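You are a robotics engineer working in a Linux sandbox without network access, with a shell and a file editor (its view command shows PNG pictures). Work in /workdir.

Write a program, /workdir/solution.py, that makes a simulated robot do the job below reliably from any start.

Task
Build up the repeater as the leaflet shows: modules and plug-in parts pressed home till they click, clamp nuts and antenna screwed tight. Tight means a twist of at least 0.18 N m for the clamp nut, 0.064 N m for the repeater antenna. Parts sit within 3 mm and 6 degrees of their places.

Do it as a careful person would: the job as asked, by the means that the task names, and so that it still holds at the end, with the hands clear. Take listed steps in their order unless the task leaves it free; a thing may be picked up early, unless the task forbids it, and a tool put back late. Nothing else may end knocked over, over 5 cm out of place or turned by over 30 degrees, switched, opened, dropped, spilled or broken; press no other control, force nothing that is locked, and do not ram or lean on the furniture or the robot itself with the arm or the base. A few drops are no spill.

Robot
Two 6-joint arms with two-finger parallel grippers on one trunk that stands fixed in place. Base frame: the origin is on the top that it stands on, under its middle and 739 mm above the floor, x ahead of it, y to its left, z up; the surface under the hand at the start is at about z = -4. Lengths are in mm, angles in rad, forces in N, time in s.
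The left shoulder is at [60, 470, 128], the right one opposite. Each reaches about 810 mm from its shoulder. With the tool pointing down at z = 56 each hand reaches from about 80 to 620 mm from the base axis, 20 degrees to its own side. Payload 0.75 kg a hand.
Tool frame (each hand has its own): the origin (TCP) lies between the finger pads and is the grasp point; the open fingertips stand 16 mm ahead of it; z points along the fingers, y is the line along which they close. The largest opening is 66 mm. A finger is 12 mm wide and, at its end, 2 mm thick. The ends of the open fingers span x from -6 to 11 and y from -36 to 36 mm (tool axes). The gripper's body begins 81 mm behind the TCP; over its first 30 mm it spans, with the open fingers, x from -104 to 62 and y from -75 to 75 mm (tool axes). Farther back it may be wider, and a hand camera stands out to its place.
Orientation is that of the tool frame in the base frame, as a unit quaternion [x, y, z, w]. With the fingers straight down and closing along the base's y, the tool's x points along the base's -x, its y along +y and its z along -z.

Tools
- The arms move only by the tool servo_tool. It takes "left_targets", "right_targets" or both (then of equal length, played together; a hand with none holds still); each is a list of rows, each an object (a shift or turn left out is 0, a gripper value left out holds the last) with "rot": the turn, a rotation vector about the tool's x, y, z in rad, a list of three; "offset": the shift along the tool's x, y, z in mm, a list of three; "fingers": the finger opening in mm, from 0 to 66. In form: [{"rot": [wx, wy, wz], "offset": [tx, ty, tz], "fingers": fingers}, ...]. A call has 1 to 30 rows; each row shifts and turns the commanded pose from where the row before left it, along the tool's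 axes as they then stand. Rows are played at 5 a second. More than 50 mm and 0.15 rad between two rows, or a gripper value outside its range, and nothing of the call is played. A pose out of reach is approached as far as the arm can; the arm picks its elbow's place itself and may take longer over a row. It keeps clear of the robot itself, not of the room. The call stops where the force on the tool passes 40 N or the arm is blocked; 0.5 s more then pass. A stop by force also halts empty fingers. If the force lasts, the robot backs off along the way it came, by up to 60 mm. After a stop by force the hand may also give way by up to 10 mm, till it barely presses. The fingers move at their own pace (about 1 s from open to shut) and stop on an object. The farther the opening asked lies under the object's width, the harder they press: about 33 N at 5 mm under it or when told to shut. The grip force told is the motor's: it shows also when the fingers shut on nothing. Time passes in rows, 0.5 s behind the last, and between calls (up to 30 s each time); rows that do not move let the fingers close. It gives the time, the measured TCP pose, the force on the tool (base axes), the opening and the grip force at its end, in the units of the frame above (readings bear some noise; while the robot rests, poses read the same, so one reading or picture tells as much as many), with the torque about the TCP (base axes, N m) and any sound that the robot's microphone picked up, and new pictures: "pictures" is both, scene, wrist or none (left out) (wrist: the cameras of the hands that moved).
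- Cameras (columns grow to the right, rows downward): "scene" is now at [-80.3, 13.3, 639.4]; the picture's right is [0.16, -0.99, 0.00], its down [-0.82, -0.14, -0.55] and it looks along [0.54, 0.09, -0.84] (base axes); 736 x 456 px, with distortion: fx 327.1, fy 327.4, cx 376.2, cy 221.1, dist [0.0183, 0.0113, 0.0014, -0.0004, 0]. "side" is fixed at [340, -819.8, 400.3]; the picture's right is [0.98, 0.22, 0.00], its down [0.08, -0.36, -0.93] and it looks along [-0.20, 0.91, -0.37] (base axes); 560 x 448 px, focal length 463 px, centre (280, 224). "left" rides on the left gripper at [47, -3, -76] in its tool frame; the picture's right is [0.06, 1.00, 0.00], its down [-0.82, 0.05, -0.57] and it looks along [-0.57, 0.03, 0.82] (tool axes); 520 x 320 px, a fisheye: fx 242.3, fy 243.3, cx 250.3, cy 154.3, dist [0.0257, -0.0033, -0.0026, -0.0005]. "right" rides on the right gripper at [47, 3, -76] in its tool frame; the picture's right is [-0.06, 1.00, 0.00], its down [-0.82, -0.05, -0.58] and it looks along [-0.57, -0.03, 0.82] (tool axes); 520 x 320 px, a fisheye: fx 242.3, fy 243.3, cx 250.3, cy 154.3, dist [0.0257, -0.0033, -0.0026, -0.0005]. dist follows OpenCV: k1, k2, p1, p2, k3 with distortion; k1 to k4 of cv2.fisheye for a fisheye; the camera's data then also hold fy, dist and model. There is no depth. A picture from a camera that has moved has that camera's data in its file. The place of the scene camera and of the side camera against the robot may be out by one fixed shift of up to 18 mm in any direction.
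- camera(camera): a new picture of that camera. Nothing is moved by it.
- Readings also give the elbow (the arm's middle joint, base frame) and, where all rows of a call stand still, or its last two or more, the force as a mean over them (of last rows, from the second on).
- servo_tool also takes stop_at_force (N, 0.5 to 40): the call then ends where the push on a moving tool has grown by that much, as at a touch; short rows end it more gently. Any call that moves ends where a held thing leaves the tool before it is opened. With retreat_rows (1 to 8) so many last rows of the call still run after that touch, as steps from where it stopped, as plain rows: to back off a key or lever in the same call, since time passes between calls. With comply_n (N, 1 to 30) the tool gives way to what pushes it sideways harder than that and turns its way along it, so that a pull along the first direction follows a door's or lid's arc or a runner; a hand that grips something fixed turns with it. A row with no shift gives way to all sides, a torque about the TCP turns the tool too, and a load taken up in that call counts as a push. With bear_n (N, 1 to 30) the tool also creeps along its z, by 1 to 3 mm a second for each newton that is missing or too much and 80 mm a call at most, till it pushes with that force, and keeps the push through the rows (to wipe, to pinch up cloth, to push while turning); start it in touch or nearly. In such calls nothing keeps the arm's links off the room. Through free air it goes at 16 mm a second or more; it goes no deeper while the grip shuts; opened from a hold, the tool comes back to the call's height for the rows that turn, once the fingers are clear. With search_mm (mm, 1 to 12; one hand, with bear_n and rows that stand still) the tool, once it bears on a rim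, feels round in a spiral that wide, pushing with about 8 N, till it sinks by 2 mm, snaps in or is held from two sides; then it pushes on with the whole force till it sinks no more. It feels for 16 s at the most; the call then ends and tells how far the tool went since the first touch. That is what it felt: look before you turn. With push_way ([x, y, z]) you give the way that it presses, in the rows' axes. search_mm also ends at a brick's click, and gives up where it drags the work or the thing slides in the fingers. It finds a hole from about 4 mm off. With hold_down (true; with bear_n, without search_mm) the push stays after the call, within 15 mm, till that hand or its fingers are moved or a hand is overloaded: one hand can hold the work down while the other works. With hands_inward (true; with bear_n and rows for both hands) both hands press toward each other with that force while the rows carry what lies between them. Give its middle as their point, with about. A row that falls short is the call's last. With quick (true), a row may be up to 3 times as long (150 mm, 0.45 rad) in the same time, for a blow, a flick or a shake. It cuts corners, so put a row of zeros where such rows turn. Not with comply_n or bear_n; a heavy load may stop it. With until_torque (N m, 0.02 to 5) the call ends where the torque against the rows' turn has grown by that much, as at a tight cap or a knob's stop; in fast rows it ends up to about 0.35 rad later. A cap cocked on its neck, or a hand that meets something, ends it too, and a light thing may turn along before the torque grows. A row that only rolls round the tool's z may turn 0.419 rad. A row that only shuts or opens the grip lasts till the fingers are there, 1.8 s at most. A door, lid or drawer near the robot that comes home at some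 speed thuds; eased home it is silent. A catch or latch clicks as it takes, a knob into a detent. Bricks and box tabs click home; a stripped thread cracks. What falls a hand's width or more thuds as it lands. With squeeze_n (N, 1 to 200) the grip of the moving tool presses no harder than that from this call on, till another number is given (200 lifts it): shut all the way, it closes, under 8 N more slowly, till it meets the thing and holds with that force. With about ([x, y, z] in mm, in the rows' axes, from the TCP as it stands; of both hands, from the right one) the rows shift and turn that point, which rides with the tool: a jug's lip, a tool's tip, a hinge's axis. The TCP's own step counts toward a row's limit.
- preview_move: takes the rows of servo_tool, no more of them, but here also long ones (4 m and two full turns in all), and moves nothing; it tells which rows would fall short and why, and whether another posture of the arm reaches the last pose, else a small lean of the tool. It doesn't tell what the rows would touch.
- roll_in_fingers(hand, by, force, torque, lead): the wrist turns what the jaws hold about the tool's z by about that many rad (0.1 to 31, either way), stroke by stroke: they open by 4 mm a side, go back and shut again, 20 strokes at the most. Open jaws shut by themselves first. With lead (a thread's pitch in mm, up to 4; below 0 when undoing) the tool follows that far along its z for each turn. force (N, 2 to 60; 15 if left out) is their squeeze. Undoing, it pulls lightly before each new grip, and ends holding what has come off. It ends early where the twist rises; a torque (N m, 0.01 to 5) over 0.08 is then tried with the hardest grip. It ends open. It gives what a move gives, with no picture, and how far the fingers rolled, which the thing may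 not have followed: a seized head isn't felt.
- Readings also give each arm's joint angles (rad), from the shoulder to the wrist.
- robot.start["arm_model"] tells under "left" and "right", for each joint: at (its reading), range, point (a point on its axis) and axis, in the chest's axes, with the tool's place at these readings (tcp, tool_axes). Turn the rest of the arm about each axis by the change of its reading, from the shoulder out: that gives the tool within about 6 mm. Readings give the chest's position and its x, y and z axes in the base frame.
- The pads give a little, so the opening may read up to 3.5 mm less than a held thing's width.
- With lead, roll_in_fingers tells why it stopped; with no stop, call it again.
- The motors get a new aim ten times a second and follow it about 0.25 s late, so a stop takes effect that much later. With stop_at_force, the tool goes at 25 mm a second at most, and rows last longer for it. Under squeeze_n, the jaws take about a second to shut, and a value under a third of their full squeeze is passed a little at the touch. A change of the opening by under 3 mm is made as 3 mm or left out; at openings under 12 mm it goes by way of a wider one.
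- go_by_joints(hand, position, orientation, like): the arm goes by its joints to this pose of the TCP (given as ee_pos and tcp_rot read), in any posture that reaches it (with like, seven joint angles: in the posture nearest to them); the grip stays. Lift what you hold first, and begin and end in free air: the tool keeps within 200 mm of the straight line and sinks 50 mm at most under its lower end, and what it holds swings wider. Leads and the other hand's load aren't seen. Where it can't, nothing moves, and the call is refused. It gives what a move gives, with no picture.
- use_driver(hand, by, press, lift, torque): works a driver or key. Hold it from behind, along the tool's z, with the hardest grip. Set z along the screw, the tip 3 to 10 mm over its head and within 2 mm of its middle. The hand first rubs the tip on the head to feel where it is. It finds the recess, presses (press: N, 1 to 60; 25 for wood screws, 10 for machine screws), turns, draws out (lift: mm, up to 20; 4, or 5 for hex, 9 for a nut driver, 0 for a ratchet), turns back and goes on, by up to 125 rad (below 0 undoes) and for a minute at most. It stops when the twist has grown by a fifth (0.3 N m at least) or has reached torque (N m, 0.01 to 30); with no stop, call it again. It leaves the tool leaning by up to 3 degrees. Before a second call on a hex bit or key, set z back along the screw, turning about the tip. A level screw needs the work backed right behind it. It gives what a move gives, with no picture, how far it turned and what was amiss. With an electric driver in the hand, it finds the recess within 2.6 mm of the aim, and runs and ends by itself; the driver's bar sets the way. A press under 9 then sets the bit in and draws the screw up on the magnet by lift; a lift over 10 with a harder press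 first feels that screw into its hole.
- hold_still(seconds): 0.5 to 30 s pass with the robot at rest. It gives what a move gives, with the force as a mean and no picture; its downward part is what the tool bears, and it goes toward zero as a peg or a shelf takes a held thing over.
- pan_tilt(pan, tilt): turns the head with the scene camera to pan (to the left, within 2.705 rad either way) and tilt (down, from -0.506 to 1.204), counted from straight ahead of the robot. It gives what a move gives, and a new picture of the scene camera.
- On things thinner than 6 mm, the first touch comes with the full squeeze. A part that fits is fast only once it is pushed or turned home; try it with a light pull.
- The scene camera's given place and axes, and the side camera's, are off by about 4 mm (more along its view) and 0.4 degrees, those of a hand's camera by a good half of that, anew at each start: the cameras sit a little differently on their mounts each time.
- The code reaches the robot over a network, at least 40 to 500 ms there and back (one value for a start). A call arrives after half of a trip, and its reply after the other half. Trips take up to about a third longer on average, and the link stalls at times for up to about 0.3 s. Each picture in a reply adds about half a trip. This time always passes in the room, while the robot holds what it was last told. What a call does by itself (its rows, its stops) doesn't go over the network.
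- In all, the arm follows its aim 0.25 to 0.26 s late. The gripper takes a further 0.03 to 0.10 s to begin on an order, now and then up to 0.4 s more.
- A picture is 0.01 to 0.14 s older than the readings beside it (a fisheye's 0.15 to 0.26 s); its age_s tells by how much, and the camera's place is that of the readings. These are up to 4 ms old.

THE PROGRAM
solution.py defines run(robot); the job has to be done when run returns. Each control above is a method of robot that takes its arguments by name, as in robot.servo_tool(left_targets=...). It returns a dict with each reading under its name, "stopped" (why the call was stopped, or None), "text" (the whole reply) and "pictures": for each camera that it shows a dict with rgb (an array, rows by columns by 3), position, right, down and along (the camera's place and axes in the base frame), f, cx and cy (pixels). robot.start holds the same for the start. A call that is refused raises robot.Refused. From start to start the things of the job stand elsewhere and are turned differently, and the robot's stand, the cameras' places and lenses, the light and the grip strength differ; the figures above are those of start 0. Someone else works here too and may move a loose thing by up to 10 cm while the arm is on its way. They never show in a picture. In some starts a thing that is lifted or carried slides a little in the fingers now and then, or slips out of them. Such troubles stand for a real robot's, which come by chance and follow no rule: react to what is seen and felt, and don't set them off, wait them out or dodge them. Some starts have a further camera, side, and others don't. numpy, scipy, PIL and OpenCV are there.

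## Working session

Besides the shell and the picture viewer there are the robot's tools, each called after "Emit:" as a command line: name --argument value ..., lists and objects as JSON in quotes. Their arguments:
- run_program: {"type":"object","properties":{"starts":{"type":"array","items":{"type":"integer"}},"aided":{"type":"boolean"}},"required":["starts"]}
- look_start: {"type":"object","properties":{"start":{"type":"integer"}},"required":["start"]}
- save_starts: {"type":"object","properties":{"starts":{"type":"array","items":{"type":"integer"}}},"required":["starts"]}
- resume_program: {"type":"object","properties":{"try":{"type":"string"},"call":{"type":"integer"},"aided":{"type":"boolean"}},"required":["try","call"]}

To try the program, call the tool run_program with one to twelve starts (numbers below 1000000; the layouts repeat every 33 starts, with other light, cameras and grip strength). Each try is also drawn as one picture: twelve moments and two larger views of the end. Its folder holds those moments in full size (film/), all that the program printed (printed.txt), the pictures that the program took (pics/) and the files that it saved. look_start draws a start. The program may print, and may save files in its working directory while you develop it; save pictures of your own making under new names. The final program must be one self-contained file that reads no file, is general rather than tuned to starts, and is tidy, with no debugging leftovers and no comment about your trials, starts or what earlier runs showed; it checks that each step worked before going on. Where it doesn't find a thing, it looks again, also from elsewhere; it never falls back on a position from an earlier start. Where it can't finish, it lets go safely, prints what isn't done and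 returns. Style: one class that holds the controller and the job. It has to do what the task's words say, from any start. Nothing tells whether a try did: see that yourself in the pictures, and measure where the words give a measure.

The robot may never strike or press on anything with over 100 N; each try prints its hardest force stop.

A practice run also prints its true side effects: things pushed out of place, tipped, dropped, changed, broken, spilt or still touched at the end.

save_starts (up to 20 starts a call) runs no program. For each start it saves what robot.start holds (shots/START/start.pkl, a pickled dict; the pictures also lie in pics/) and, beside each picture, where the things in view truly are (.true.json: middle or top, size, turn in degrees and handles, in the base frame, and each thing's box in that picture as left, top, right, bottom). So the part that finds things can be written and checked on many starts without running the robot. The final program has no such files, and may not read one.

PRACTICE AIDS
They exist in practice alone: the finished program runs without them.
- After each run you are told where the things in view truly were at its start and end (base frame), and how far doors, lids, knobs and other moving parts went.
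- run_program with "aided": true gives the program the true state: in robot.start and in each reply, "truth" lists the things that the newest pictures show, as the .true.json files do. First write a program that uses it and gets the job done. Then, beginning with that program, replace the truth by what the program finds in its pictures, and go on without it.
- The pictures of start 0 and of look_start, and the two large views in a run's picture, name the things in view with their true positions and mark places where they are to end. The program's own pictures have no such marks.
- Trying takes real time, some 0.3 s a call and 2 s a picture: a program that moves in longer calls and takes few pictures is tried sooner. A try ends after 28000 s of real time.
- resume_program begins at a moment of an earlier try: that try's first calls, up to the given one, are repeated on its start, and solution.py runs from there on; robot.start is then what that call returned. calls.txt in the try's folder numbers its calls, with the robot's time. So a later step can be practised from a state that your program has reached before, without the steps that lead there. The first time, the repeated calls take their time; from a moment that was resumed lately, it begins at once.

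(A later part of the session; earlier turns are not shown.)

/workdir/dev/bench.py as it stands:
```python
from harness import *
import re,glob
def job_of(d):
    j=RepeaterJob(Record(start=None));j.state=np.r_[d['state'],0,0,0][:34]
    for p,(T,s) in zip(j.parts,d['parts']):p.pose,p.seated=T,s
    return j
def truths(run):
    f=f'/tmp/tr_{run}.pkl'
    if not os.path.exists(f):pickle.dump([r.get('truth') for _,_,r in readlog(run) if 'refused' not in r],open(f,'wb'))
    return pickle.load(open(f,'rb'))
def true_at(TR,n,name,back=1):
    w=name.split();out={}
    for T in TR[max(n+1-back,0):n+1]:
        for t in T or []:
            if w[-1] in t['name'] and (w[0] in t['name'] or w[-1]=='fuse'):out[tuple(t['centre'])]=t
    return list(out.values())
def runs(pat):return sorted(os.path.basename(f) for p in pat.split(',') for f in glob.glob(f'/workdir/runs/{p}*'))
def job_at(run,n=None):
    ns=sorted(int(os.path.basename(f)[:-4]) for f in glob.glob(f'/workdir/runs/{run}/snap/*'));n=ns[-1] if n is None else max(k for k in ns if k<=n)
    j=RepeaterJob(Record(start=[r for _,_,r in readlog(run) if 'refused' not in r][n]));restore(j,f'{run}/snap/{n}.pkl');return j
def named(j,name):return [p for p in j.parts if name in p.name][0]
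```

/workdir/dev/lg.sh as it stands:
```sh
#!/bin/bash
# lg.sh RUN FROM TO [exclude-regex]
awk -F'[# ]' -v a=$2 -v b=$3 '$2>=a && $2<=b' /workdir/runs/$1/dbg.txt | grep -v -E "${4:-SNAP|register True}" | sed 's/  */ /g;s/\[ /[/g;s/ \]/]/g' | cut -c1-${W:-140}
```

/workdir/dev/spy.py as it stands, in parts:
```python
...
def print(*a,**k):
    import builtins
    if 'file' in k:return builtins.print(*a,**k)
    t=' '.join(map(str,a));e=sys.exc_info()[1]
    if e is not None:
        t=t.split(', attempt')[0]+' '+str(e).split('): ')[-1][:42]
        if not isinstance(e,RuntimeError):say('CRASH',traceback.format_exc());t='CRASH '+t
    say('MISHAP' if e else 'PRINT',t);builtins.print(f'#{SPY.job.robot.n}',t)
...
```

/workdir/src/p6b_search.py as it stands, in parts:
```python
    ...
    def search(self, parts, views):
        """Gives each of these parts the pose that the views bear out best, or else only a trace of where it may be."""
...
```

Emit:
run_program --starts '[265,267,268,269,271,272,282,286,292]' --aided true

```text
start 265: the program ran to its end; ended at 2239 s after 841 calls; force stops 0; side effects: none; picture: runs/031_start265/film.png
truly, at the start (base frame, mm): clamp bar middle [186.0, 216.0, 7.0], turned -72.0 degrees; power module middle [382.0, 532.0, 6.0], turned -4.0 degrees; receiver module middle [100.0, 240.0, 6.0], turned -174.0 degrees; control module middle [142.0, 660.0, 6.0], turned 168.0 degrees; transmitter module middle [209.0, 478.0, 6.0], turned -170.0 degrees; orange link plug middle [95.0, -58.0, -4.0], turned 165.0 degrees; white link plug middle [366.0, -244.0, -4.0], turned -155.0 degrees; black link plug middle [429.0, -244.0, -4.0], turned -148.0 degrees; purple channel crystal middle [199.0, 34.0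, -4.0], turned 49.0 degrees; teal channel crystal middle [531.0, -47.0, -4.0], turned -37.0 degrees; pink channel crystal middle [449.0, 66.0, -4.0], turned 61.0 degrees; brown channel crystal middle [47.0, 93.0, -4.0], turned -49.0 degrees; blade fuse middle [478.0, -64.0, -5.0], turned 118.0 degrees; blade fuse middle [202.0, -55.0, -5.0], turned -26.0 degrees; plan key middle [284.0, -192.0, 21.0], turned -85.0 degrees; squelch knob middle [528.0, -105.0, -1.0], turned -96.0 degrees
truly, at the end (base frame, mm): clamp bar middle [365.0, 207.0, 67.0], turned -85.0 degrees; power module middle [312.0, 280.0, 32.0], turned -85.0 degrees; receiver module middle [317.0, 229.0, 32.0], turned -85.0 degrees; control module middle [321.0, 177.0, 37.0], turned -85.0 degrees; transmitter module middle [326.0, 125.0, 32.0], turned -85.0 degrees; orange link plug middle [267.0, 250.0, 67.0], turned 95.0 degrees; white link plug middle [272.0, 198.0, 67.0], turned 95.0 degrees; black link plug middle [276.0, 147.0, 67.0], turned 94.0 degrees; purple channel crystal middle [301.0, 227.0, 70.0], turned -85.0 degrees; teal channel crystal middle [331.0, 230.0, 70.0], turned 95.0 degrees; pink channel crystal middle [310.0, 124.0, 70.0], turned 95.0 degrees; brown channel crystal middle [340.0, 126.0, 70.0], turned 94.0 degrees; blade fuse middle [296.0, 279.0, 68.0], turned -85.0 degrees; blade fuse middle [326.0, 282.0, 68.0], turned 94.0 degrees; plan key middle [306.0, 175.0, 75.0], turned 95.0 degrees; squelch knob middle [335.0, 178.0, 71.0], turned -118.0 degrees
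#160 transmitter module out of reach
#178 transmitter module out of reach
#841 The repeater is built up.

start 267: the program ran to its end; ended at 576 s after 193 calls; force stops 0; side effects: rep transmitter is still touched; picture: runs/031_start267/film.png
truly, at the start (base frame, mm): clamp bar middle [198.0, 48.0, 17.0], turned -99.0 degrees; power module middle [450.0, 425.0, 16.0], turned 76.0 degrees; receiver module middle [242.0, 276.0, 16.0], turned -147.0 degrees; control module middle [264.0, 432.0, 16.0], turned -109.0 degrees; transmitter module middle [425.0, 286.0, 16.0], turned -59.0 degrees; orange link plug middle [321.0, -224.0, 23.0], turned -87.0 degrees; white link plug middle [185.0, -259.0, 6.0], turned 29.0 degrees; black link plug middle [192.0, -139.0, 6.0], turned -176.0 degrees; purple channel crystal middle [631.0, -196.0, 5.0], turned -91.0 degrees; teal channel crystal middle [251.0, -247.0, 5.0], turned 151.0 degrees; pink channel crystal middle [283.0, -388.0, 5.0], turned 138.0 degrees; brown channel crystal middle [550.0, -189.0, 5.0], turned 159.0 degrees; blade fuse middle [252.0, -317.0, 4.0], turned 91.0 degrees; blade fuse middle [500.0, -52.0, 4.0], turned 175.0 degrees; plan key middle [328.0, -343.0, 31.0], turned -87.0 degrees; squelch knob middle [463.0, -384.0, 9.0], turned -60.0 degrees
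truly, at the end (base frame, mm): clamp bar middle [198.0, 48.0, 17.0], turned -99.0 degrees; power module middle [373.0, 128.0, 42.0], turned -87.0 degrees; receiver module middle [376.0, 76.0, 42.0], turned -87.0 degrees; control module middle [379.0, 24.0, 47.0], turned -87.0 degrees; transmitter module middle [406.0, 345.0, 62.0], turned -1.0 degrees; orange link plug middle [321.0, -224.0, 23.0], turned -87.0 degrees; white link plug middle [185.0, -259.0, 6.0], turned 29.0 degrees; black link plug middle [192.0, -139.0, 6.0], turned -176.0 degrees; purple channel crystal middle [631.0, -196.0, 5.0], turned -91.0 degrees; teal channel crystal middle [251.0, -247.0, 5.0], turned 151.0 degrees; pink channel crystal middle [283.0, -388.0, 5.0], turned 138.0 degrees; brown channel crystal middle [550.0, -189.0, 5.0], turned 159.0 degrees; blade fuse middle [252.0, -317.0, 4.0], turned 91.0 degrees; blade fuse middle [500.0, -52.0, 4.0], turned 175.0 degrees; plan key middle [328.0, -343.0, 31.0], turned -87.0 degrees; squelch knob middle [463.0, -384.0, 9.0], turned -60.0 degrees
#163 transmitter module it is not seen in the fingers
#165 transmitter module it is not seen in the fingers
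#167 transmitter module it is not seen in the fingers
#169 transmitter module it is not seen in the fingers
#171 transmitter module it is not seen in the fingers
#173 transmitter module it is not seen in the fingers
#175 transmitter module it is not seen in the fingers
#177 transmitter module it is not seen in the fingers
#179 withdrawing it is not seen in the fingers
#181 withdrawing it is not seen in the fingers
#183 withdrawing it is not seen in the fingers
#185 withdrawing it is not seen in the fingers
#187 withdrawing it is not seen in the fingers
#189 withdrawing it is not seen in the fingers
#191 withdrawing it is not seen in the fingers
#193 withdrawing it is not seen in the fingers
#193 Not done: taking the hands away.
#193 Not done: transmitter module, clamp bar, left clamp nut, right clamp nut, orange link, white link, black link, rear fuse, front fuse, teal crystal, purple crystal, brown crystal, pink crystal, squelch knob, plan key, antenna.

start 268: the program ran to its end; ended at 2249 s after 796 calls; force stops 0; side effects: none; picture: runs/031_start268/film.png
truly, at the start (base frame, mm): clamp bar middle [225.0, 92.0, 16.0], turned -92.0 degrees; power module middle [269.0, 552.0, 15.0], turned 141.0 degrees; receiver module middle [93.0, 270.0, 15.0], turned 145.0 degrees; control module middle [420.0, 265.0, 15.0], turned 95.0 degrees; transmitter module middle [437.0, 389.0, 15.0], turned -152.0 degrees; orange link plug middle [574.0, -272.0, 5.0], turned -179.0 degrees; white link plug middle [169.0, -47.0, 5.0], turned 93.0 degrees; black link plug middle [328.0, -91.0, 5.0], turned 163.0 degrees; purple channel crystal middle [489.0, -20.0, 4.0], turned 43.0 degrees; teal channel crystal middle [568.0, -192.0, 4.0], turned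 -88.0 degrees; pink channel crystal middle [194.0, -126.0, 4.0], turned 107.0 degrees; brown channel crystal middle [190.0, -276.0, 4.0], turned -47.0 degrees; blade fuse middle [141.0, 85.0, 3.0], turned -114.0 degrees; blade fuse middle [166.0, -188.0, 3.0], turned -31.0 degrees; plan key middle [331.0, -323.0, 30.0], turned -86.0 degrees; squelch knob middle [570.0, -339.0, 8.0], turned 73.0 degrees
truly, at the end (base frame, mm): clamp bar middle [418.0, 74.0, 75.0], turned 94.0 degrees; power module middle [367.0, 148.0, 41.0], turned -86.0 degrees; receiver module middle [371.0, 96.0, 41.0], turned -86.0 degrees; control module middle [375.0, 44.0, 46.0], turned -86.0 degrees; transmitter module middle [378.0, -8.0, 41.0], turned -86.0 degrees; orange link plug middle [321.0, 119.0, 76.0], turned 94.0 degrees; white link plug middle [325.0, 67.0, 76.0], turned 93.0 degrees; black link plug middle [329.0, 15.0, 76.0], turned 94.0 degrees; purple channel crystal middle [355.0, 95.0, 79.0], turned 93.0 degrees; teal channel crystal middle [385.0, 97.0, 79.0], turned 96.0 degrees; pink channel crystal middle [362.0, -9.0, 79.0], turned 94.0 degrees; brown channel crystal middle [392.0, -7.0, 79.0], turned 94.0 degrees; blade fuse middle [381.0, 149.0, 77.0], turned 93.0 degrees; blade fuse middle [351.0, 147.0, 77.0], turned 94.0 degrees; plan key middle [359.0, 43.0, 84.0], turned 93.0 degrees; squelch knob middle [389.0, 45.0, 80.0], turned 17.0 degrees
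#521 front fuse it is not where it was
#796 The repeater is built up.

start 269: the program ran to its end; ended at 2293 s after 774 calls; force stops 0; side effects: none; picture: runs/031_start269/film.png
truly, at the start (base frame, mm): clamp bar middle [214.0, 54.0, 11.0], turned -77.0 degrees; power module middle [375.0, 366.0, 24.0], turned -100.0 degrees; receiver module middle [170.0, 283.0, 10.0], turned 8.0 degrees; control module middle [395.0, 510.0, 10.0], turned 68.0 degrees; transmitter module middle [326.0, 252.0, 10.0], turned -10.0 degrees; orange link plug middle [600.0, -335.0, 0.0], turned 26.0 degrees; white link plug middle [216.0, -162.0, 0.0], turned -76.0 degrees; black link plug middle [140.0, -4.0, 0.0], turned 39.0 degrees; purple channel crystal middle [159.0, -212.0, -1.0], turned 110.0 degrees; teal channel crystal middle [523.0, -183.0, -1.0], turned -109.0 degrees; pink channel crystal middle [127.0, -332.0, -1.0], turned -27.0 degrees; brown channel crystal middle [294.0, -422.0, -1.0], turned 114.0 degrees; blade fuse middle [432.0, -114.0, -2.0], turned 68.0 degrees; blade fuse middle [471.0, -21.0, -2.0], turned -81.0 degrees; plan key middle [301.0, -349.0, 25.0], turned -87.0 degrees; squelch knob middle [515.0, -285.0, 3.0], turned -50.0 degrees
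truly, at the end (base frame, mm): clamp bar middle [397.0, 46.0, 70.0], turned -87.0 degrees; power module middle [348.0, 121.0, 35.0], turned -87.0 degrees; receiver module middle [351.0, 69.0, 35.0], turned -87.0 degrees; control module middle [353.0, 17.0, 40.0], turned -87.0 degrees; transmitter module middle [356.0, -35.0, 36.0], turned -87.0 degrees; orange link plug middle [302.0, 93.0, 71.0], turned 93.0 degrees; white link plug middle [304.0, 41.0, 71.0], turned 93.0 degrees; black link plug middle [307.0, -11.0, 71.0], turned 93.0 degrees; purple channel crystal middle [335.0, 69.0, 74.0], turned 93.0 degrees; teal channel crystal middle [365.0, 70.0, 73.0], turned 93.0 degrees; pink channel crystal middle [340.0, -35.0, 74.0], turned 93.0 degrees; brown channel crystal middle [370.0, -34.0, 74.0], turned 93.0 degrees; blade fuse middle [333.0, 121.0, 71.0], turned 92.0 degrees; blade fuse middle [363.0, 122.0, 72.0], turned 93.0 degrees; plan key middle [337.0, 16.0, 79.0], turned -87.0 degrees; squelch knob middle [367.0, 18.0, 75.0], turned 56.0 degrees
#91 control module the held thing left the tool; the commande
#114 control module it is not seen in the fingers
#116 control module the held thing left the tool; the commande
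#318 right clamp nut the held thing left the tool; the commande
#774 The repeater is built up.

start 271: the program ran to its end; ended at 2222 s after 814 calls; force stops 1, the hardest at 41 N; side effects: none; picture: runs/031_start271/film.png
truly, at the start (base frame, mm): clamp bar middle [231.0, 76.0, 9.0], turned -89.0 degrees; power module middle [399.0, 345.0, 8.0], turned 88.0 degrees; receiver module middle [481.0, 118.0, 8.0], turned -176.0 degrees; control module middle [229.0, 511.0, 8.0], turned -136.0 degrees; transmitter module middle [221.0, 355.0, 8.0], turned 116.0 degrees; orange link plug middle [601.0, -219.0, -2.0], turned 177.0 degrees; white link plug middle [234.0, -399.0, -2.0], turned 5.0 degrees; black link plug middle [143.0, 31.0, -2.0], turned 122.0 degrees; purple channel crystal middle [131.0, -34.0, -3.0], turned 73.0 degrees; teal channel crystal middle [168.0, 169.0, -3.0], turned 50.0 degrees; pink channel crystal middle [407.0, -381.0, -3.0], turned 87.0 degrees; brown channel crystal middle [193.0, -66.0, -3.0], turned -170.0 degrees; blade fuse middle [217.0, -121.0, -4.0], turned -159.0 degrees; blade fuse middle [159.0, -188.0, -4.0], turned -136.0 degrees; plan key middle [307.0, -327.0, 23.0], turned -87.0 degrees; squelch knob middle [211.0, -334.0, 1.0], turned 119.0 degrees
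truly, at the end (base frame, mm): clamp bar middle [404.0, 67.0, 68.0], turned -87.0 degrees; power module middle [356.0, 143.0, 33.0], turned -88.0 degrees; receiver module middle [358.0, 91.0, 33.0], turned -88.0 degrees; control module middle [360.0, 40.0, 38.0], turned -88.0 degrees; transmitter module middle [363.0, -12.0, 34.0], turned -87.0 degrees; orange link plug middle [309.0, 116.0, 69.0], turned 92.0 degrees; white link plug middle [311.0, 64.0, 69.0], turned 93.0 degrees; black link plug middle [314.0, 12.0, 69.0], turned 92.0 degrees; purple channel crystal middle [342.0, 91.0, 72.0], turned 93.0 degrees; teal channel crystal middle [372.0, 92.0, 71.0], turned 92.0 degrees; pink channel crystal middle [347.0, -13.0, 72.0], turned 92.0 degrees; brown channel crystal middle [377.0, -12.0, 72.0], turned 93.0 degrees; blade fuse middle [370.0, 144.0, 70.0], turned 93.0 degrees; blade fuse middle [340.0, 143.0, 69.0], turned 92.0 degrees; plan key middle [344.0, 39.0, 77.0], turned -86.0 degrees; squelch knob middle [374.0, 40.0, 73.0], turned -119.0 degrees
#544 front fuse the force on the tool passed its limit at 
#775 antenna it does not stand in its seat
#814 The repeater is built up.

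start 272: the program ran to its end; ended at 2516 s after 880 calls; force stops 0; side effects: none; picture: runs/031_start272/film.png
truly, at the start (base frame, mm): clamp bar middle [220.0, 192.0, 17.0], turned -89.0 degrees; power module middle [405.0, 482.0, 30.0], turned -81.0 degrees; receiver module middle [76.0, 301.0, 16.0], turned 79.0 degrees; control module middle [277.0, 615.0, 16.0], turned -53.0 degrees; transmitter module middle [389.0, 355.0, 16.0], turned 99.0 degrees; orange link plug middle [572.0, -132.0, 6.0], turned 126.0 degrees; white link plug middle [448.0, -324.0, 6.0], turned 179.0 degrees; black link plug middle [109.0, -135.0, 6.0], turned -135.0 degrees; purple channel crystal middle [188.0, -240.0, 5.0], turned 149.0 degrees; teal channel crystal middle [98.0, 50.0, 5.0], turned 1.0 degrees; pink channel crystal middle [212.0, -78.0, 5.0], turned -114.0 degrees; brown channel crystal middle [136.0, -292.0, 5.0], turned -43.0 degrees; blade fuse middle [176.0, 24.0, 4.0], turned 6.0 degrees; blade fuse middle [450.0, 11.0, 4.0], turned 129.0 degrees; plan key middle [295.0, -271.0, 31.0], turned -86.0 degrees; squelch knob middle [238.0, -33.0, 9.0], turned -174.0 degrees
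truly, at the end (base frame, mm): clamp bar middle [386.0, 125.0, 77.0], turned 93.0 degrees; power module middle [335.0, 201.0, 42.0], turned -86.0 degrees; receiver module middle [339.0, 149.0, 42.0], turned -86.0 degrees; control module middle [342.0, 97.0, 47.0], turned -87.0 degrees; transmitter module middle [345.0, 45.0, 42.0], turned -86.0 degrees; orange link plug middle [289.0, 172.0, 77.0], turned 93.0 degrees; white link plug middle [292.0, 120.0, 77.0], turned 93.0 degrees; black link plug middle [296.0, 68.0, 77.0], turned 94.0 degrees; purple channel crystal middle [323.0, 148.0, 80.0], turned 93.0 degrees; teal channel crystal middle [353.0, 150.0, 80.0], turned 93.0 degrees; pink channel crystal middle [329.0, 44.0, 80.0], turned 94.0 degrees; brown channel crystal middle [359.0, 46.0, 80.0], turned 94.0 degrees; blade fuse middle [319.0, 200.0, 78.0], turned -86.0 degrees; blade fuse middle [349.0, 203.0, 78.0], turned 95.0 degrees; plan key middle [326.0, 97.0, 85.0], turned -87.0 degrees; squelch knob middle [356.0, 98.0, 81.0], turned -106.0 degrees
#826 antenna it does not stand in its seat
#880 The repeater is built up.

start 282: the program ran to its end; ended at 1911 s after 741 calls; force stops 0; side effects: none; picture: runs/031_start282/film.png
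truly, at the start (base frame, mm): clamp bar middle [164.0, 91.0, 10.0], turned -72.0 degrees; power module middle [290.0, 498.0, 9.0], turned 35.0 degrees; receiver module middle [391.0, 308.0, 9.0], turned -78.0 degrees; control module middle [483.0, 438.0, 9.0], turned -161.0 degrees; transmitter module middle [195.0, 298.0, 9.0], turned -96.0 degrees; orange link plug middle [471.0, -50.0, -1.0], turned -63.0 degrees; white link plug middle [129.0, -154.0, -1.0], turned 135.0 degrees; black link plug middle [582.0, -272.0, -1.0], turned -53.0 degrees; purple channel crystal middle [73.0, -227.0, -2.0], turned 174.0 degrees; teal channel crystal middle [508.0, -247.0, -2.0], turned 27.0 degrees; pink channel crystal middle [97.0, -275.0, -2.0], turned -109.0 degrees; brown channel crystal middle [459.0, -363.0, -2.0], turned -104.0 degrees; blade fuse middle [538.0, -336.0, -3.0], turned 36.0 degrees; blade fuse middle [198.0, -257.0, -3.0], turned -117.0 degrees; plan key middle [272.0, -301.0, 24.0], turned -90.0 degrees; squelch knob middle [391.0, -275.0, 20.0], turned 32.0 degrees
truly, at the end (base frame, mm): clamp bar middle [385.0, 90.0, 69.0], turned 90.0 degrees; power module middle [339.0, 168.0, 35.0], turned -89.0 degrees; receiver module middle [339.0, 116.0, 35.0], turned -90.0 degrees; control module middle [340.0, 64.0, 40.0], turned -90.0 degrees; transmitter module middle [340.0, 12.0, 35.0], turned -89.0 degrees; orange link plug middle [291.0, 142.0, 70.0], turned 90.0 degrees; white link plug middle [292.0, 90.0, 70.0], turned 90.0 degrees; black link plug middle [292.0, 38.0, 70.0], turned 91.0 degrees; purple channel crystal middle [323.0, 116.0, 73.0], turned 90.0 degrees; teal channel crystal middle [353.0, 116.0, 73.0], turned 90.0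 degrees; pink channel crystal middle [324.0, 12.0, 73.0], turned 90.0 degrees; brown channel crystal middle [354.0, 12.0, 73.0], turned 90.0 degrees; blade fuse middle [323.0, 168.0, 71.0], turned -89.0 degrees; blade fuse middle [353.0, 168.0, 71.0], turned 90.0 degrees; plan key middle [324.0, 64.0, 78.0], turned -89.0 degrees; squelch knob middle [354.0, 64.0, 74.0], turned 103.0 degrees
#687 antenna it does not stand in its seat
#741 The repeater is built up.

start 286: the program ran to its end; ended at 2219 s after 779 calls; force stops 0; side effects: none; picture: runs/031_start286/film.png
truly, at the start (base frame, mm): clamp bar middle [258.0, -7.0, 12.0], turned -89.0 degrees; power module middle [414.0, 310.0, 11.0], turned -133.0 degrees; receiver module middle [287.0, 205.0, 11.0], turned 109.0 degrees; control module middle [484.0, 467.0, 11.0], turned 61.0 degrees; transmitter module middle [215.0, 347.0, 11.0], turned 154.0 degrees; orange link plug middle [205.0, -432.0, 1.0], turned -79.0 degrees; white link plug middle [195.0, -108.0, 1.0], turned 22.0 degrees; black link plug middle [212.0, -252.0, 1.0], turned 162.0 degrees; purple channel crystal middle [70.0, -285.0, 0.0], turned 45.0 degrees; teal channel crystal middle [159.0, 105.0, 0.0], turned -161.0 degrees; pink channel crystal middle [563.0, -244.0, 0.0], turned 125.0 degrees; brown channel crystal middle [493.0, -115.0, 0.0], turned -156.0 degrees; blade fuse middle [557.0, -420.0, -1.0], turned -48.0 degrees; blade fuse middle [520.0, -335.0, -1.0], turned -67.0 degrees; plan key middle [299.0, -381.0, 26.0], turned -91.0 degrees; squelch knob middle [389.0, -177.0, 22.0], turned 97.0 degrees
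truly, at the end (base frame, mm): clamp bar middle [419.0, 8.0, 71.0], turned -91.0 degrees; power module middle [375.0, 86.0, 37.0], turned -91.0 degrees; receiver module middle [374.0, 34.0, 37.0], turned -91.0 degrees; control module middle [373.0, -18.0, 42.0], turned -91.0 degrees; transmitter module middle [372.0, -70.0, 37.0], turned -91.0 degrees; orange link plug middle [327.0, 61.0, 72.0], turned 89.0 degrees; white link plug middle [326.0, 8.0, 72.0], turned 90.0 degrees; black link plug middle [325.0, -43.0, 72.0], turned 90.0 degrees; purple channel crystal middle [358.0, 34.0, 75.0], turned 89.0 degrees; teal channel crystal middle [388.0, 34.0, 75.0], turned 89.0 degrees; pink channel crystal middle [356.0, -70.0, 75.0], turned 89.0 degrees; brown channel crystal middle [386.0, -70.0, 75.0], turned 89.0 degrees; blade fuse middle [359.0, 86.0, 73.0], turned 89.0 degrees; blade fuse middle [389.0, 86.0, 73.0], turned 89.0 degrees; plan key middle [358.0, -18.0, 80.0], turned -91.0 degrees; squelch knob middle [387.0, -18.0, 76.0], turned 170.0 degrees
#208 left clamp nut the fingers are blocked
#474 rear fuse the held thing left the tool; the commande
#779 The repeater is built up.

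start 292: the program ran to its end; ended at 1955 s after 788 calls; force stops 0; side effects: none; picture: runs/031_start292/film.png
truly, at the start (base frame, mm): clamp bar middle [203.0, 83.0, 10.0], turned -89.0 degrees; power module middle [360.0, 607.0, 9.0], turned -47.0 degrees; receiver module middle [99.0, 113.0, 9.0], turned 7.0 degrees; control module middle [420.0, 368.0, 9.0], turned -87.0 degrees; transmitter module middle [258.0, 307.0, 9.0], turned 28.0 degrees; orange link plug middle [130.0, -231.0, -1.0], turned 125.0 degrees; white link plug middle [167.0, -326.0, -1.0], turned 128.0 degrees; black link plug middle [456.0, 47.0, -1.0], turned 52.0 degrees; purple channel crystal middle [137.0, -25.0, -1.0], turned 8.0 degrees; teal channel crystal middle [236.0, 96.0, -1.0], turned 23.0 degrees; pink channel crystal middle [217.0, -182.0, -1.0], turned -37.0 degrees; brown channel crystal middle [531.0, -206.0, -1.0], turned -100.0 degrees; blade fuse middle [236.0, -8.0, -2.0], turned 48.0 degrees; blade fuse middle [215.0, -93.0, -2.0], turned -77.0 degrees; plan key middle [272.0, -307.0, 24.0], turned -89.0 degrees; squelch knob middle [319.0, -392.0, 3.0], turned -4.0 degrees
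truly, at the end (base frame, mm): clamp bar middle [383.0, 85.0, 70.0], turned -90.0 degrees; power module middle [337.0, 162.0, 35.0], turned -89.0 degrees; receiver module middle [338.0, 110.0, 35.0], turned -90.0 degrees; control module middle [338.0, 58.0, 40.0], turned -89.0 degrees; transmitter module middle [338.0, 6.0, 35.0], turned -89.0 degrees; orange link plug middle [290.0, 136.0, 70.0], turned 90.0 degrees; white link plug middle [290.0, 84.0, 70.0], turned 91.0 degrees; black link plug middle [290.0, 31.0, 70.0], turned 90.0 degrees; purple channel crystal middle [322.0, 110.0, 73.0], turned 90.0 degrees; teal channel crystal middle [352.0, 110.0, 73.0], turned 90.0 degrees; pink channel crystal middle [323.0, 6.0, 73.0], turned 90.0 degrees; brown channel crystal middle [353.0, 6.0, 73.0], turned 90.0 degrees; blade fuse middle [351.0, 162.0, 71.0], turned 91.0 degrees; blade fuse middle [321.0, 162.0, 71.0], turned -90.0 degrees; plan key middle [322.0, 58.0, 78.0], turned -88.0 degrees; squelch knob middle [352.0, 58.0, 74.0], turned -152.0 degrees
#788 The repeater is built up.
```

```bash
cd /workdir; W=150 dev/lg.sh 031_start267 146 168 "SNAP|register True|host|neighbour"; cd dev; python cr.py 5 280 190+ "031_start267:transmitter:150:165:grip,approach" "031_start269:control:108:116:grip"
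```

```text
#148 464 fingers 0 -> 59.8 off [0.6 -0.5 0.8] moved [-0. 0.4 -0.4] 32.5
#149 467 grip 0.92/105 [-0.4 -0.1 -0.2 0.2 -0.2 -0.4]
#150 474 grip 0.91/105 [-0.4 -0. -0.3 0.3 -0.2 -1.]
#154 479 fingers 66 -> 66.0 off [0.1 0.1 0.1] moved [-0.2 -0.1 -0.2] 0.1
#155 481 PLAN transmitter module left w32 c0.6 g0.0 50>-40 seat
#157 491 approach 0.93/149 [-410.8 147.8 47.4 -26. 112.3 -113.2]
#160 497 fingers 0 -> 31.7 off [0.4 -0.4 -0.4] moved [1.1 0.1 0.6] 32.8
#161 500 SLID 0.28/94 [-0. -10.4 -1.8 -1.2 -0.4 0.8]
#163 510 SLID 0.29/142 [0.1 3.7 6.3 0.1 -0.6 0.2]
#163 510 MISHAP transmitter module it is not seen in the fingers
#164 512 CALL lay_down
#165 518 SLID 0.36/86 [0.4 -12. -1. -1.7 0.2 0.2]
#165 518 MISHAP transmitter module it is not seen in the fingers
#166 520 CALL lay_down
#167 522 SLID 0.36/84 [0.3 -12.4 -0.8 -1.8 0.3 0.6]
#167 522 MISHAP transmitter module it is not seen in the fingers
#168 524 CALL lay_down
7
```

View /workdir/v/a.png

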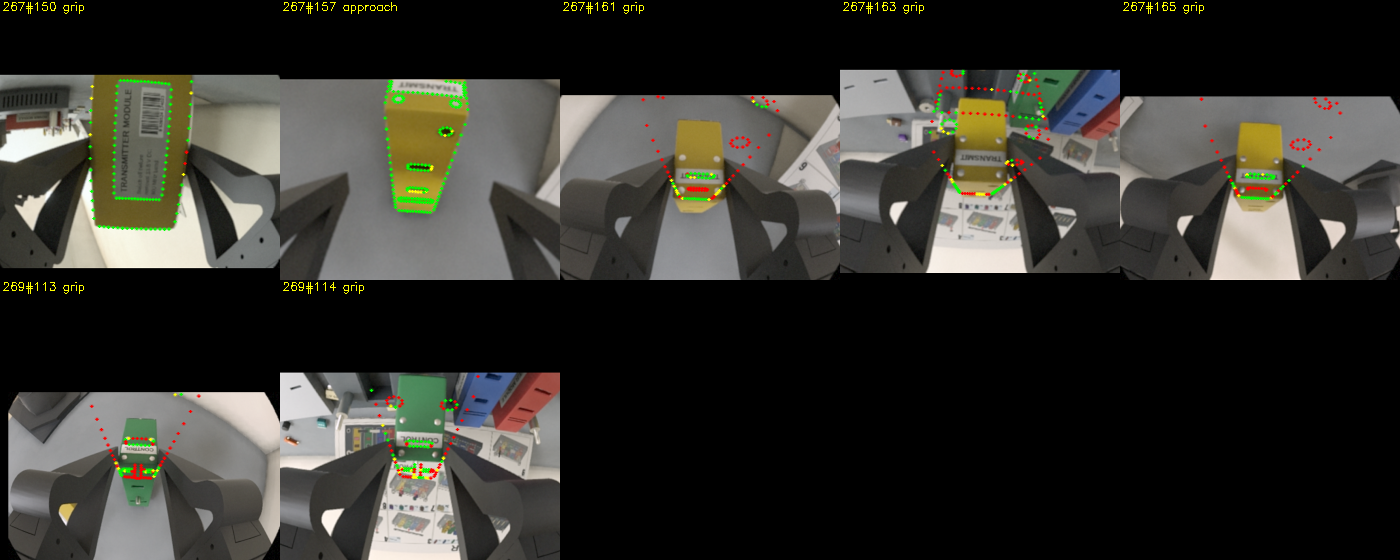

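```bash
cd /workdir && python - <<'EOF'
import glob,re
for f in sorted(g for p in ('028','029','030','031') for g in glob.glob(f'runs/{p}*/dbg.txt')):
    ch=[];name=''
    def fl():
        if ch and min(s for _,s in ch)<.46:print(f[5:8],f[14:17],ch[0][0],name,' '.join(f'{s*100:.0f}' for _,s in ch[:9]))
    for l in open(f):
        m=re.search(r'PLAN (\S+ \S+)',l)
        if m:fl();ch=[];name=m[1]
        m=re.search(r'(grip|SLID) (\S+)/',l)
        if m:ch.append((l.split()[0],float(m[2])))
    fl()
EOF
W=140 dev/lg.sh 031_start269 86 125 "SNAP|register True|host|neighbour|fingers"; W=140 dev/lg.sh 031_start265 150 190 "SNAP|register True|host|neighbour|fingers|grip"
```

```text
028 235 #217 left clamp 74 44
028 247 #399 left clamp 44 69 65 69
029 249 #323 control module 45 40 47 50 53 51 89 88
029 255 #220 left clamp 65 44
031 267 #161 transmitter module 28 29 36 36 36 35 34 33 36
031 269 #113 control module 30 39
031 271 #204 left clamp 44 70
#87 332 approach 0.82/112 [-520.9 77.9 6.1 114.4 -25.8 112.5]
#91 342 servo_tool: stopped in row 11 (left hand): the held thing left the tool; | stopped in row 11 (left hand): the held thing left the to
#91 342 MISHAP control module the held thing left the tool; the commande
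#94 347 inspect control module left 0.86 False [-467. 64. 17.] [1. -0. -0.] [0.86]
#95 355 inspect control module left 0.89 True [-466. 64. 16.] [1. 0. -0.] [0.86, 0.91]
#95 355 PLAN control module left w60 c5.6 g0.0 20>-70 [-360. 60. 60.]
#96 363 approach 0.87/111 [-524.5 78.7 5.6 114.7 -24.9 113.3]
#100 373 grip 0.85/112 [-0.1 -0.1 -0.2 0.2 0. -0.1]
#102 384 grip 0.90/112 [-0.2 -0. -0.2 0.1 0. -0.]
#107 392 PLAN control module left w32 c0.8 g0.0 50>-40 seat
#109 403 approach 0.89/146 [-417.4 45.5 47.8 -79.2 49.1 -49.5]
#113 413 SLID 0.30/92 [-0.2 -21.3 -7. -0.7 0. 0.3]
#114 421 SLID 0.39/112 [-0.2 -0.4 -12.2 -0.1 0.4 -0.2]
#115 423 CALL lay_down
#116 426 servo_tool: stopped in row 4 (left hand): the held thing left the tool; | stopped in row 4 (left hand): the held thing left the too
#116 426 MISHAP control module the held thing left the tool; the commande
#119 433 inspect control module left 0.01 False [-42. 24. 98.] [0. -0. -1.] [0.02]
#119 433 SEARCH control module [69. 46. 36.] .04 .72*
#120 441 inspect control module left 0.91 False [56. 40. 56.] [-1. -0. -0.] [0.91]
#124 460 inspect control module right 0.88 True [56. 40. 56.] [-1. -0. -0.] [0.91, 0.85]
#124 460 PLAN control module left w60 c5.8 g0.0 -40>50 [160. -260. 60.]
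#150 453 inspect transmitter module left 0.99 False [-285. -87. 16.] [1. 0. -0.] [0.99]
#151 457 inspect transmitter module left 0.97 False [-285. -85. 16.] [-1. 0. -0.] [0.98, 0.95]
#153 466 inspect transmitter module left 0.97 True [-284. -84. 16.] [1. 0. -0.] [0.98, 0.92, 0.98]
#153 466 PLAN transmitter module left w60 c7.4 g0.6 -60>30 [-320. 140. 60.]
#155 480 approach 0.83/127 [-359.7 -115.3 2.9 -66.5 -71.6 -66.1]
#157 484 settle [5.7 7.5 0.4] [7. 14.8 6.5]
#159 487 servo_tool: None | left hand out of reach, approached as far as the arm can: row 1 (row 1: the arm would meet the robot's body; sho
#160 488 MISHAP transmitter module out of reach
#165 501 inspect transmitter module left 0.99 False [-283. -80. 16.] [-1. -0. -0.] [0.99]
#166 505 inspect transmitter module left 0.99 False [-284. -80. 16.] [-1. -0. -0.] [0.99, 0.98]
#168 514 inspect transmitter module left 0.99 False [-283. -79. 16.] [1. 0. -0.] [0.99, 0.97, 0.99]
#170 525 inspect transmitter module left 0.84 True [-284. -80. 16.] [1. 0. -0.] [0.98, 0.99, 0.68]
#170 525 PLAN transmitter module left w60 c7.0 g1.2 -50>40 [-280. 60. 60.]
#171 529 approach 0.79/174 [-360.9 -110. 3.3 -68.7 -70.1 -68.1]
#173 533 settle [3.9 4.3 -0.2] [6.4 10.5 5.1]
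#177 541 servo_tool: None | left hand out of reach, approached as far as the arm can: row 1 (row 1: the arm would meet the robot's body; sho
#178 542 MISHAP transmitter module out of reach
#182 554 inspect transmitter module left 0.98 False [-283. -78. 16.] [-1. -0. -0.] [0.98]
#183 559 inspect transmitter module left 0.96 False [-284. -78. 16.] [-1. 0. -0.] [0.98, 0.93]
#185 569 inspect transmitter module left 0.95 False [-283. -77. 16.] [1. 0. -0.] [0.98, 0.89, 0.99]
#187 579 inspect transmitter module left 0.82 True [-284. -78. 16.] [1. 0. -0.] [0.89, 0.99, 0.67]
#187 579 PLAN transmitter module left w60 c7.0 g1.2 40>-50 [-360. 60. 60.]
#188 588 approach 0.88/102 [-360.9 -107. 4.1 -69.7 -69.5 -68.9]
#190 592 settle [0.7 5.3 0.3] [2.5 9.2 6.9]
```

```bash
cd /workdir && ls && ls runs | tail -30 && wc -l src/*
```

```text
dev
pics
runs
shots
solution.py
src
src_bak_ctx10
src_bak_ctx11
src_bak_ctx7
src_bak_ctx8
src_bak_ctx9
start0
v
028_start247
028_start248
028_start256
029_start249
029_start250
029_start251
029_start252
029_start253
029_start254
029_start255
029_start281
029_start289
030_start283
030_start284
030_start288
030_start290
030_start291
030_start293
030_start294
030_start295
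030_start296
031_start265
031_start267
031_start268
031_start269
031_start271
031_start272
031_start282
031_start286
031_start292
    15 src/p0_head.py
    84 src/p1_geometry.py
   126 src/p2_arm.py
   365 src/p3_vision.py
    60 src/p4_things.py
   173 src/p5_kit.py
   252 src/p5b_find.py
   348 src/p6_class.py
   159 src/p6b_search.py
   123 src/p7_plan.py
   310 src/p8_handle.py
   103 src/p9_job.py
  2118 total
```

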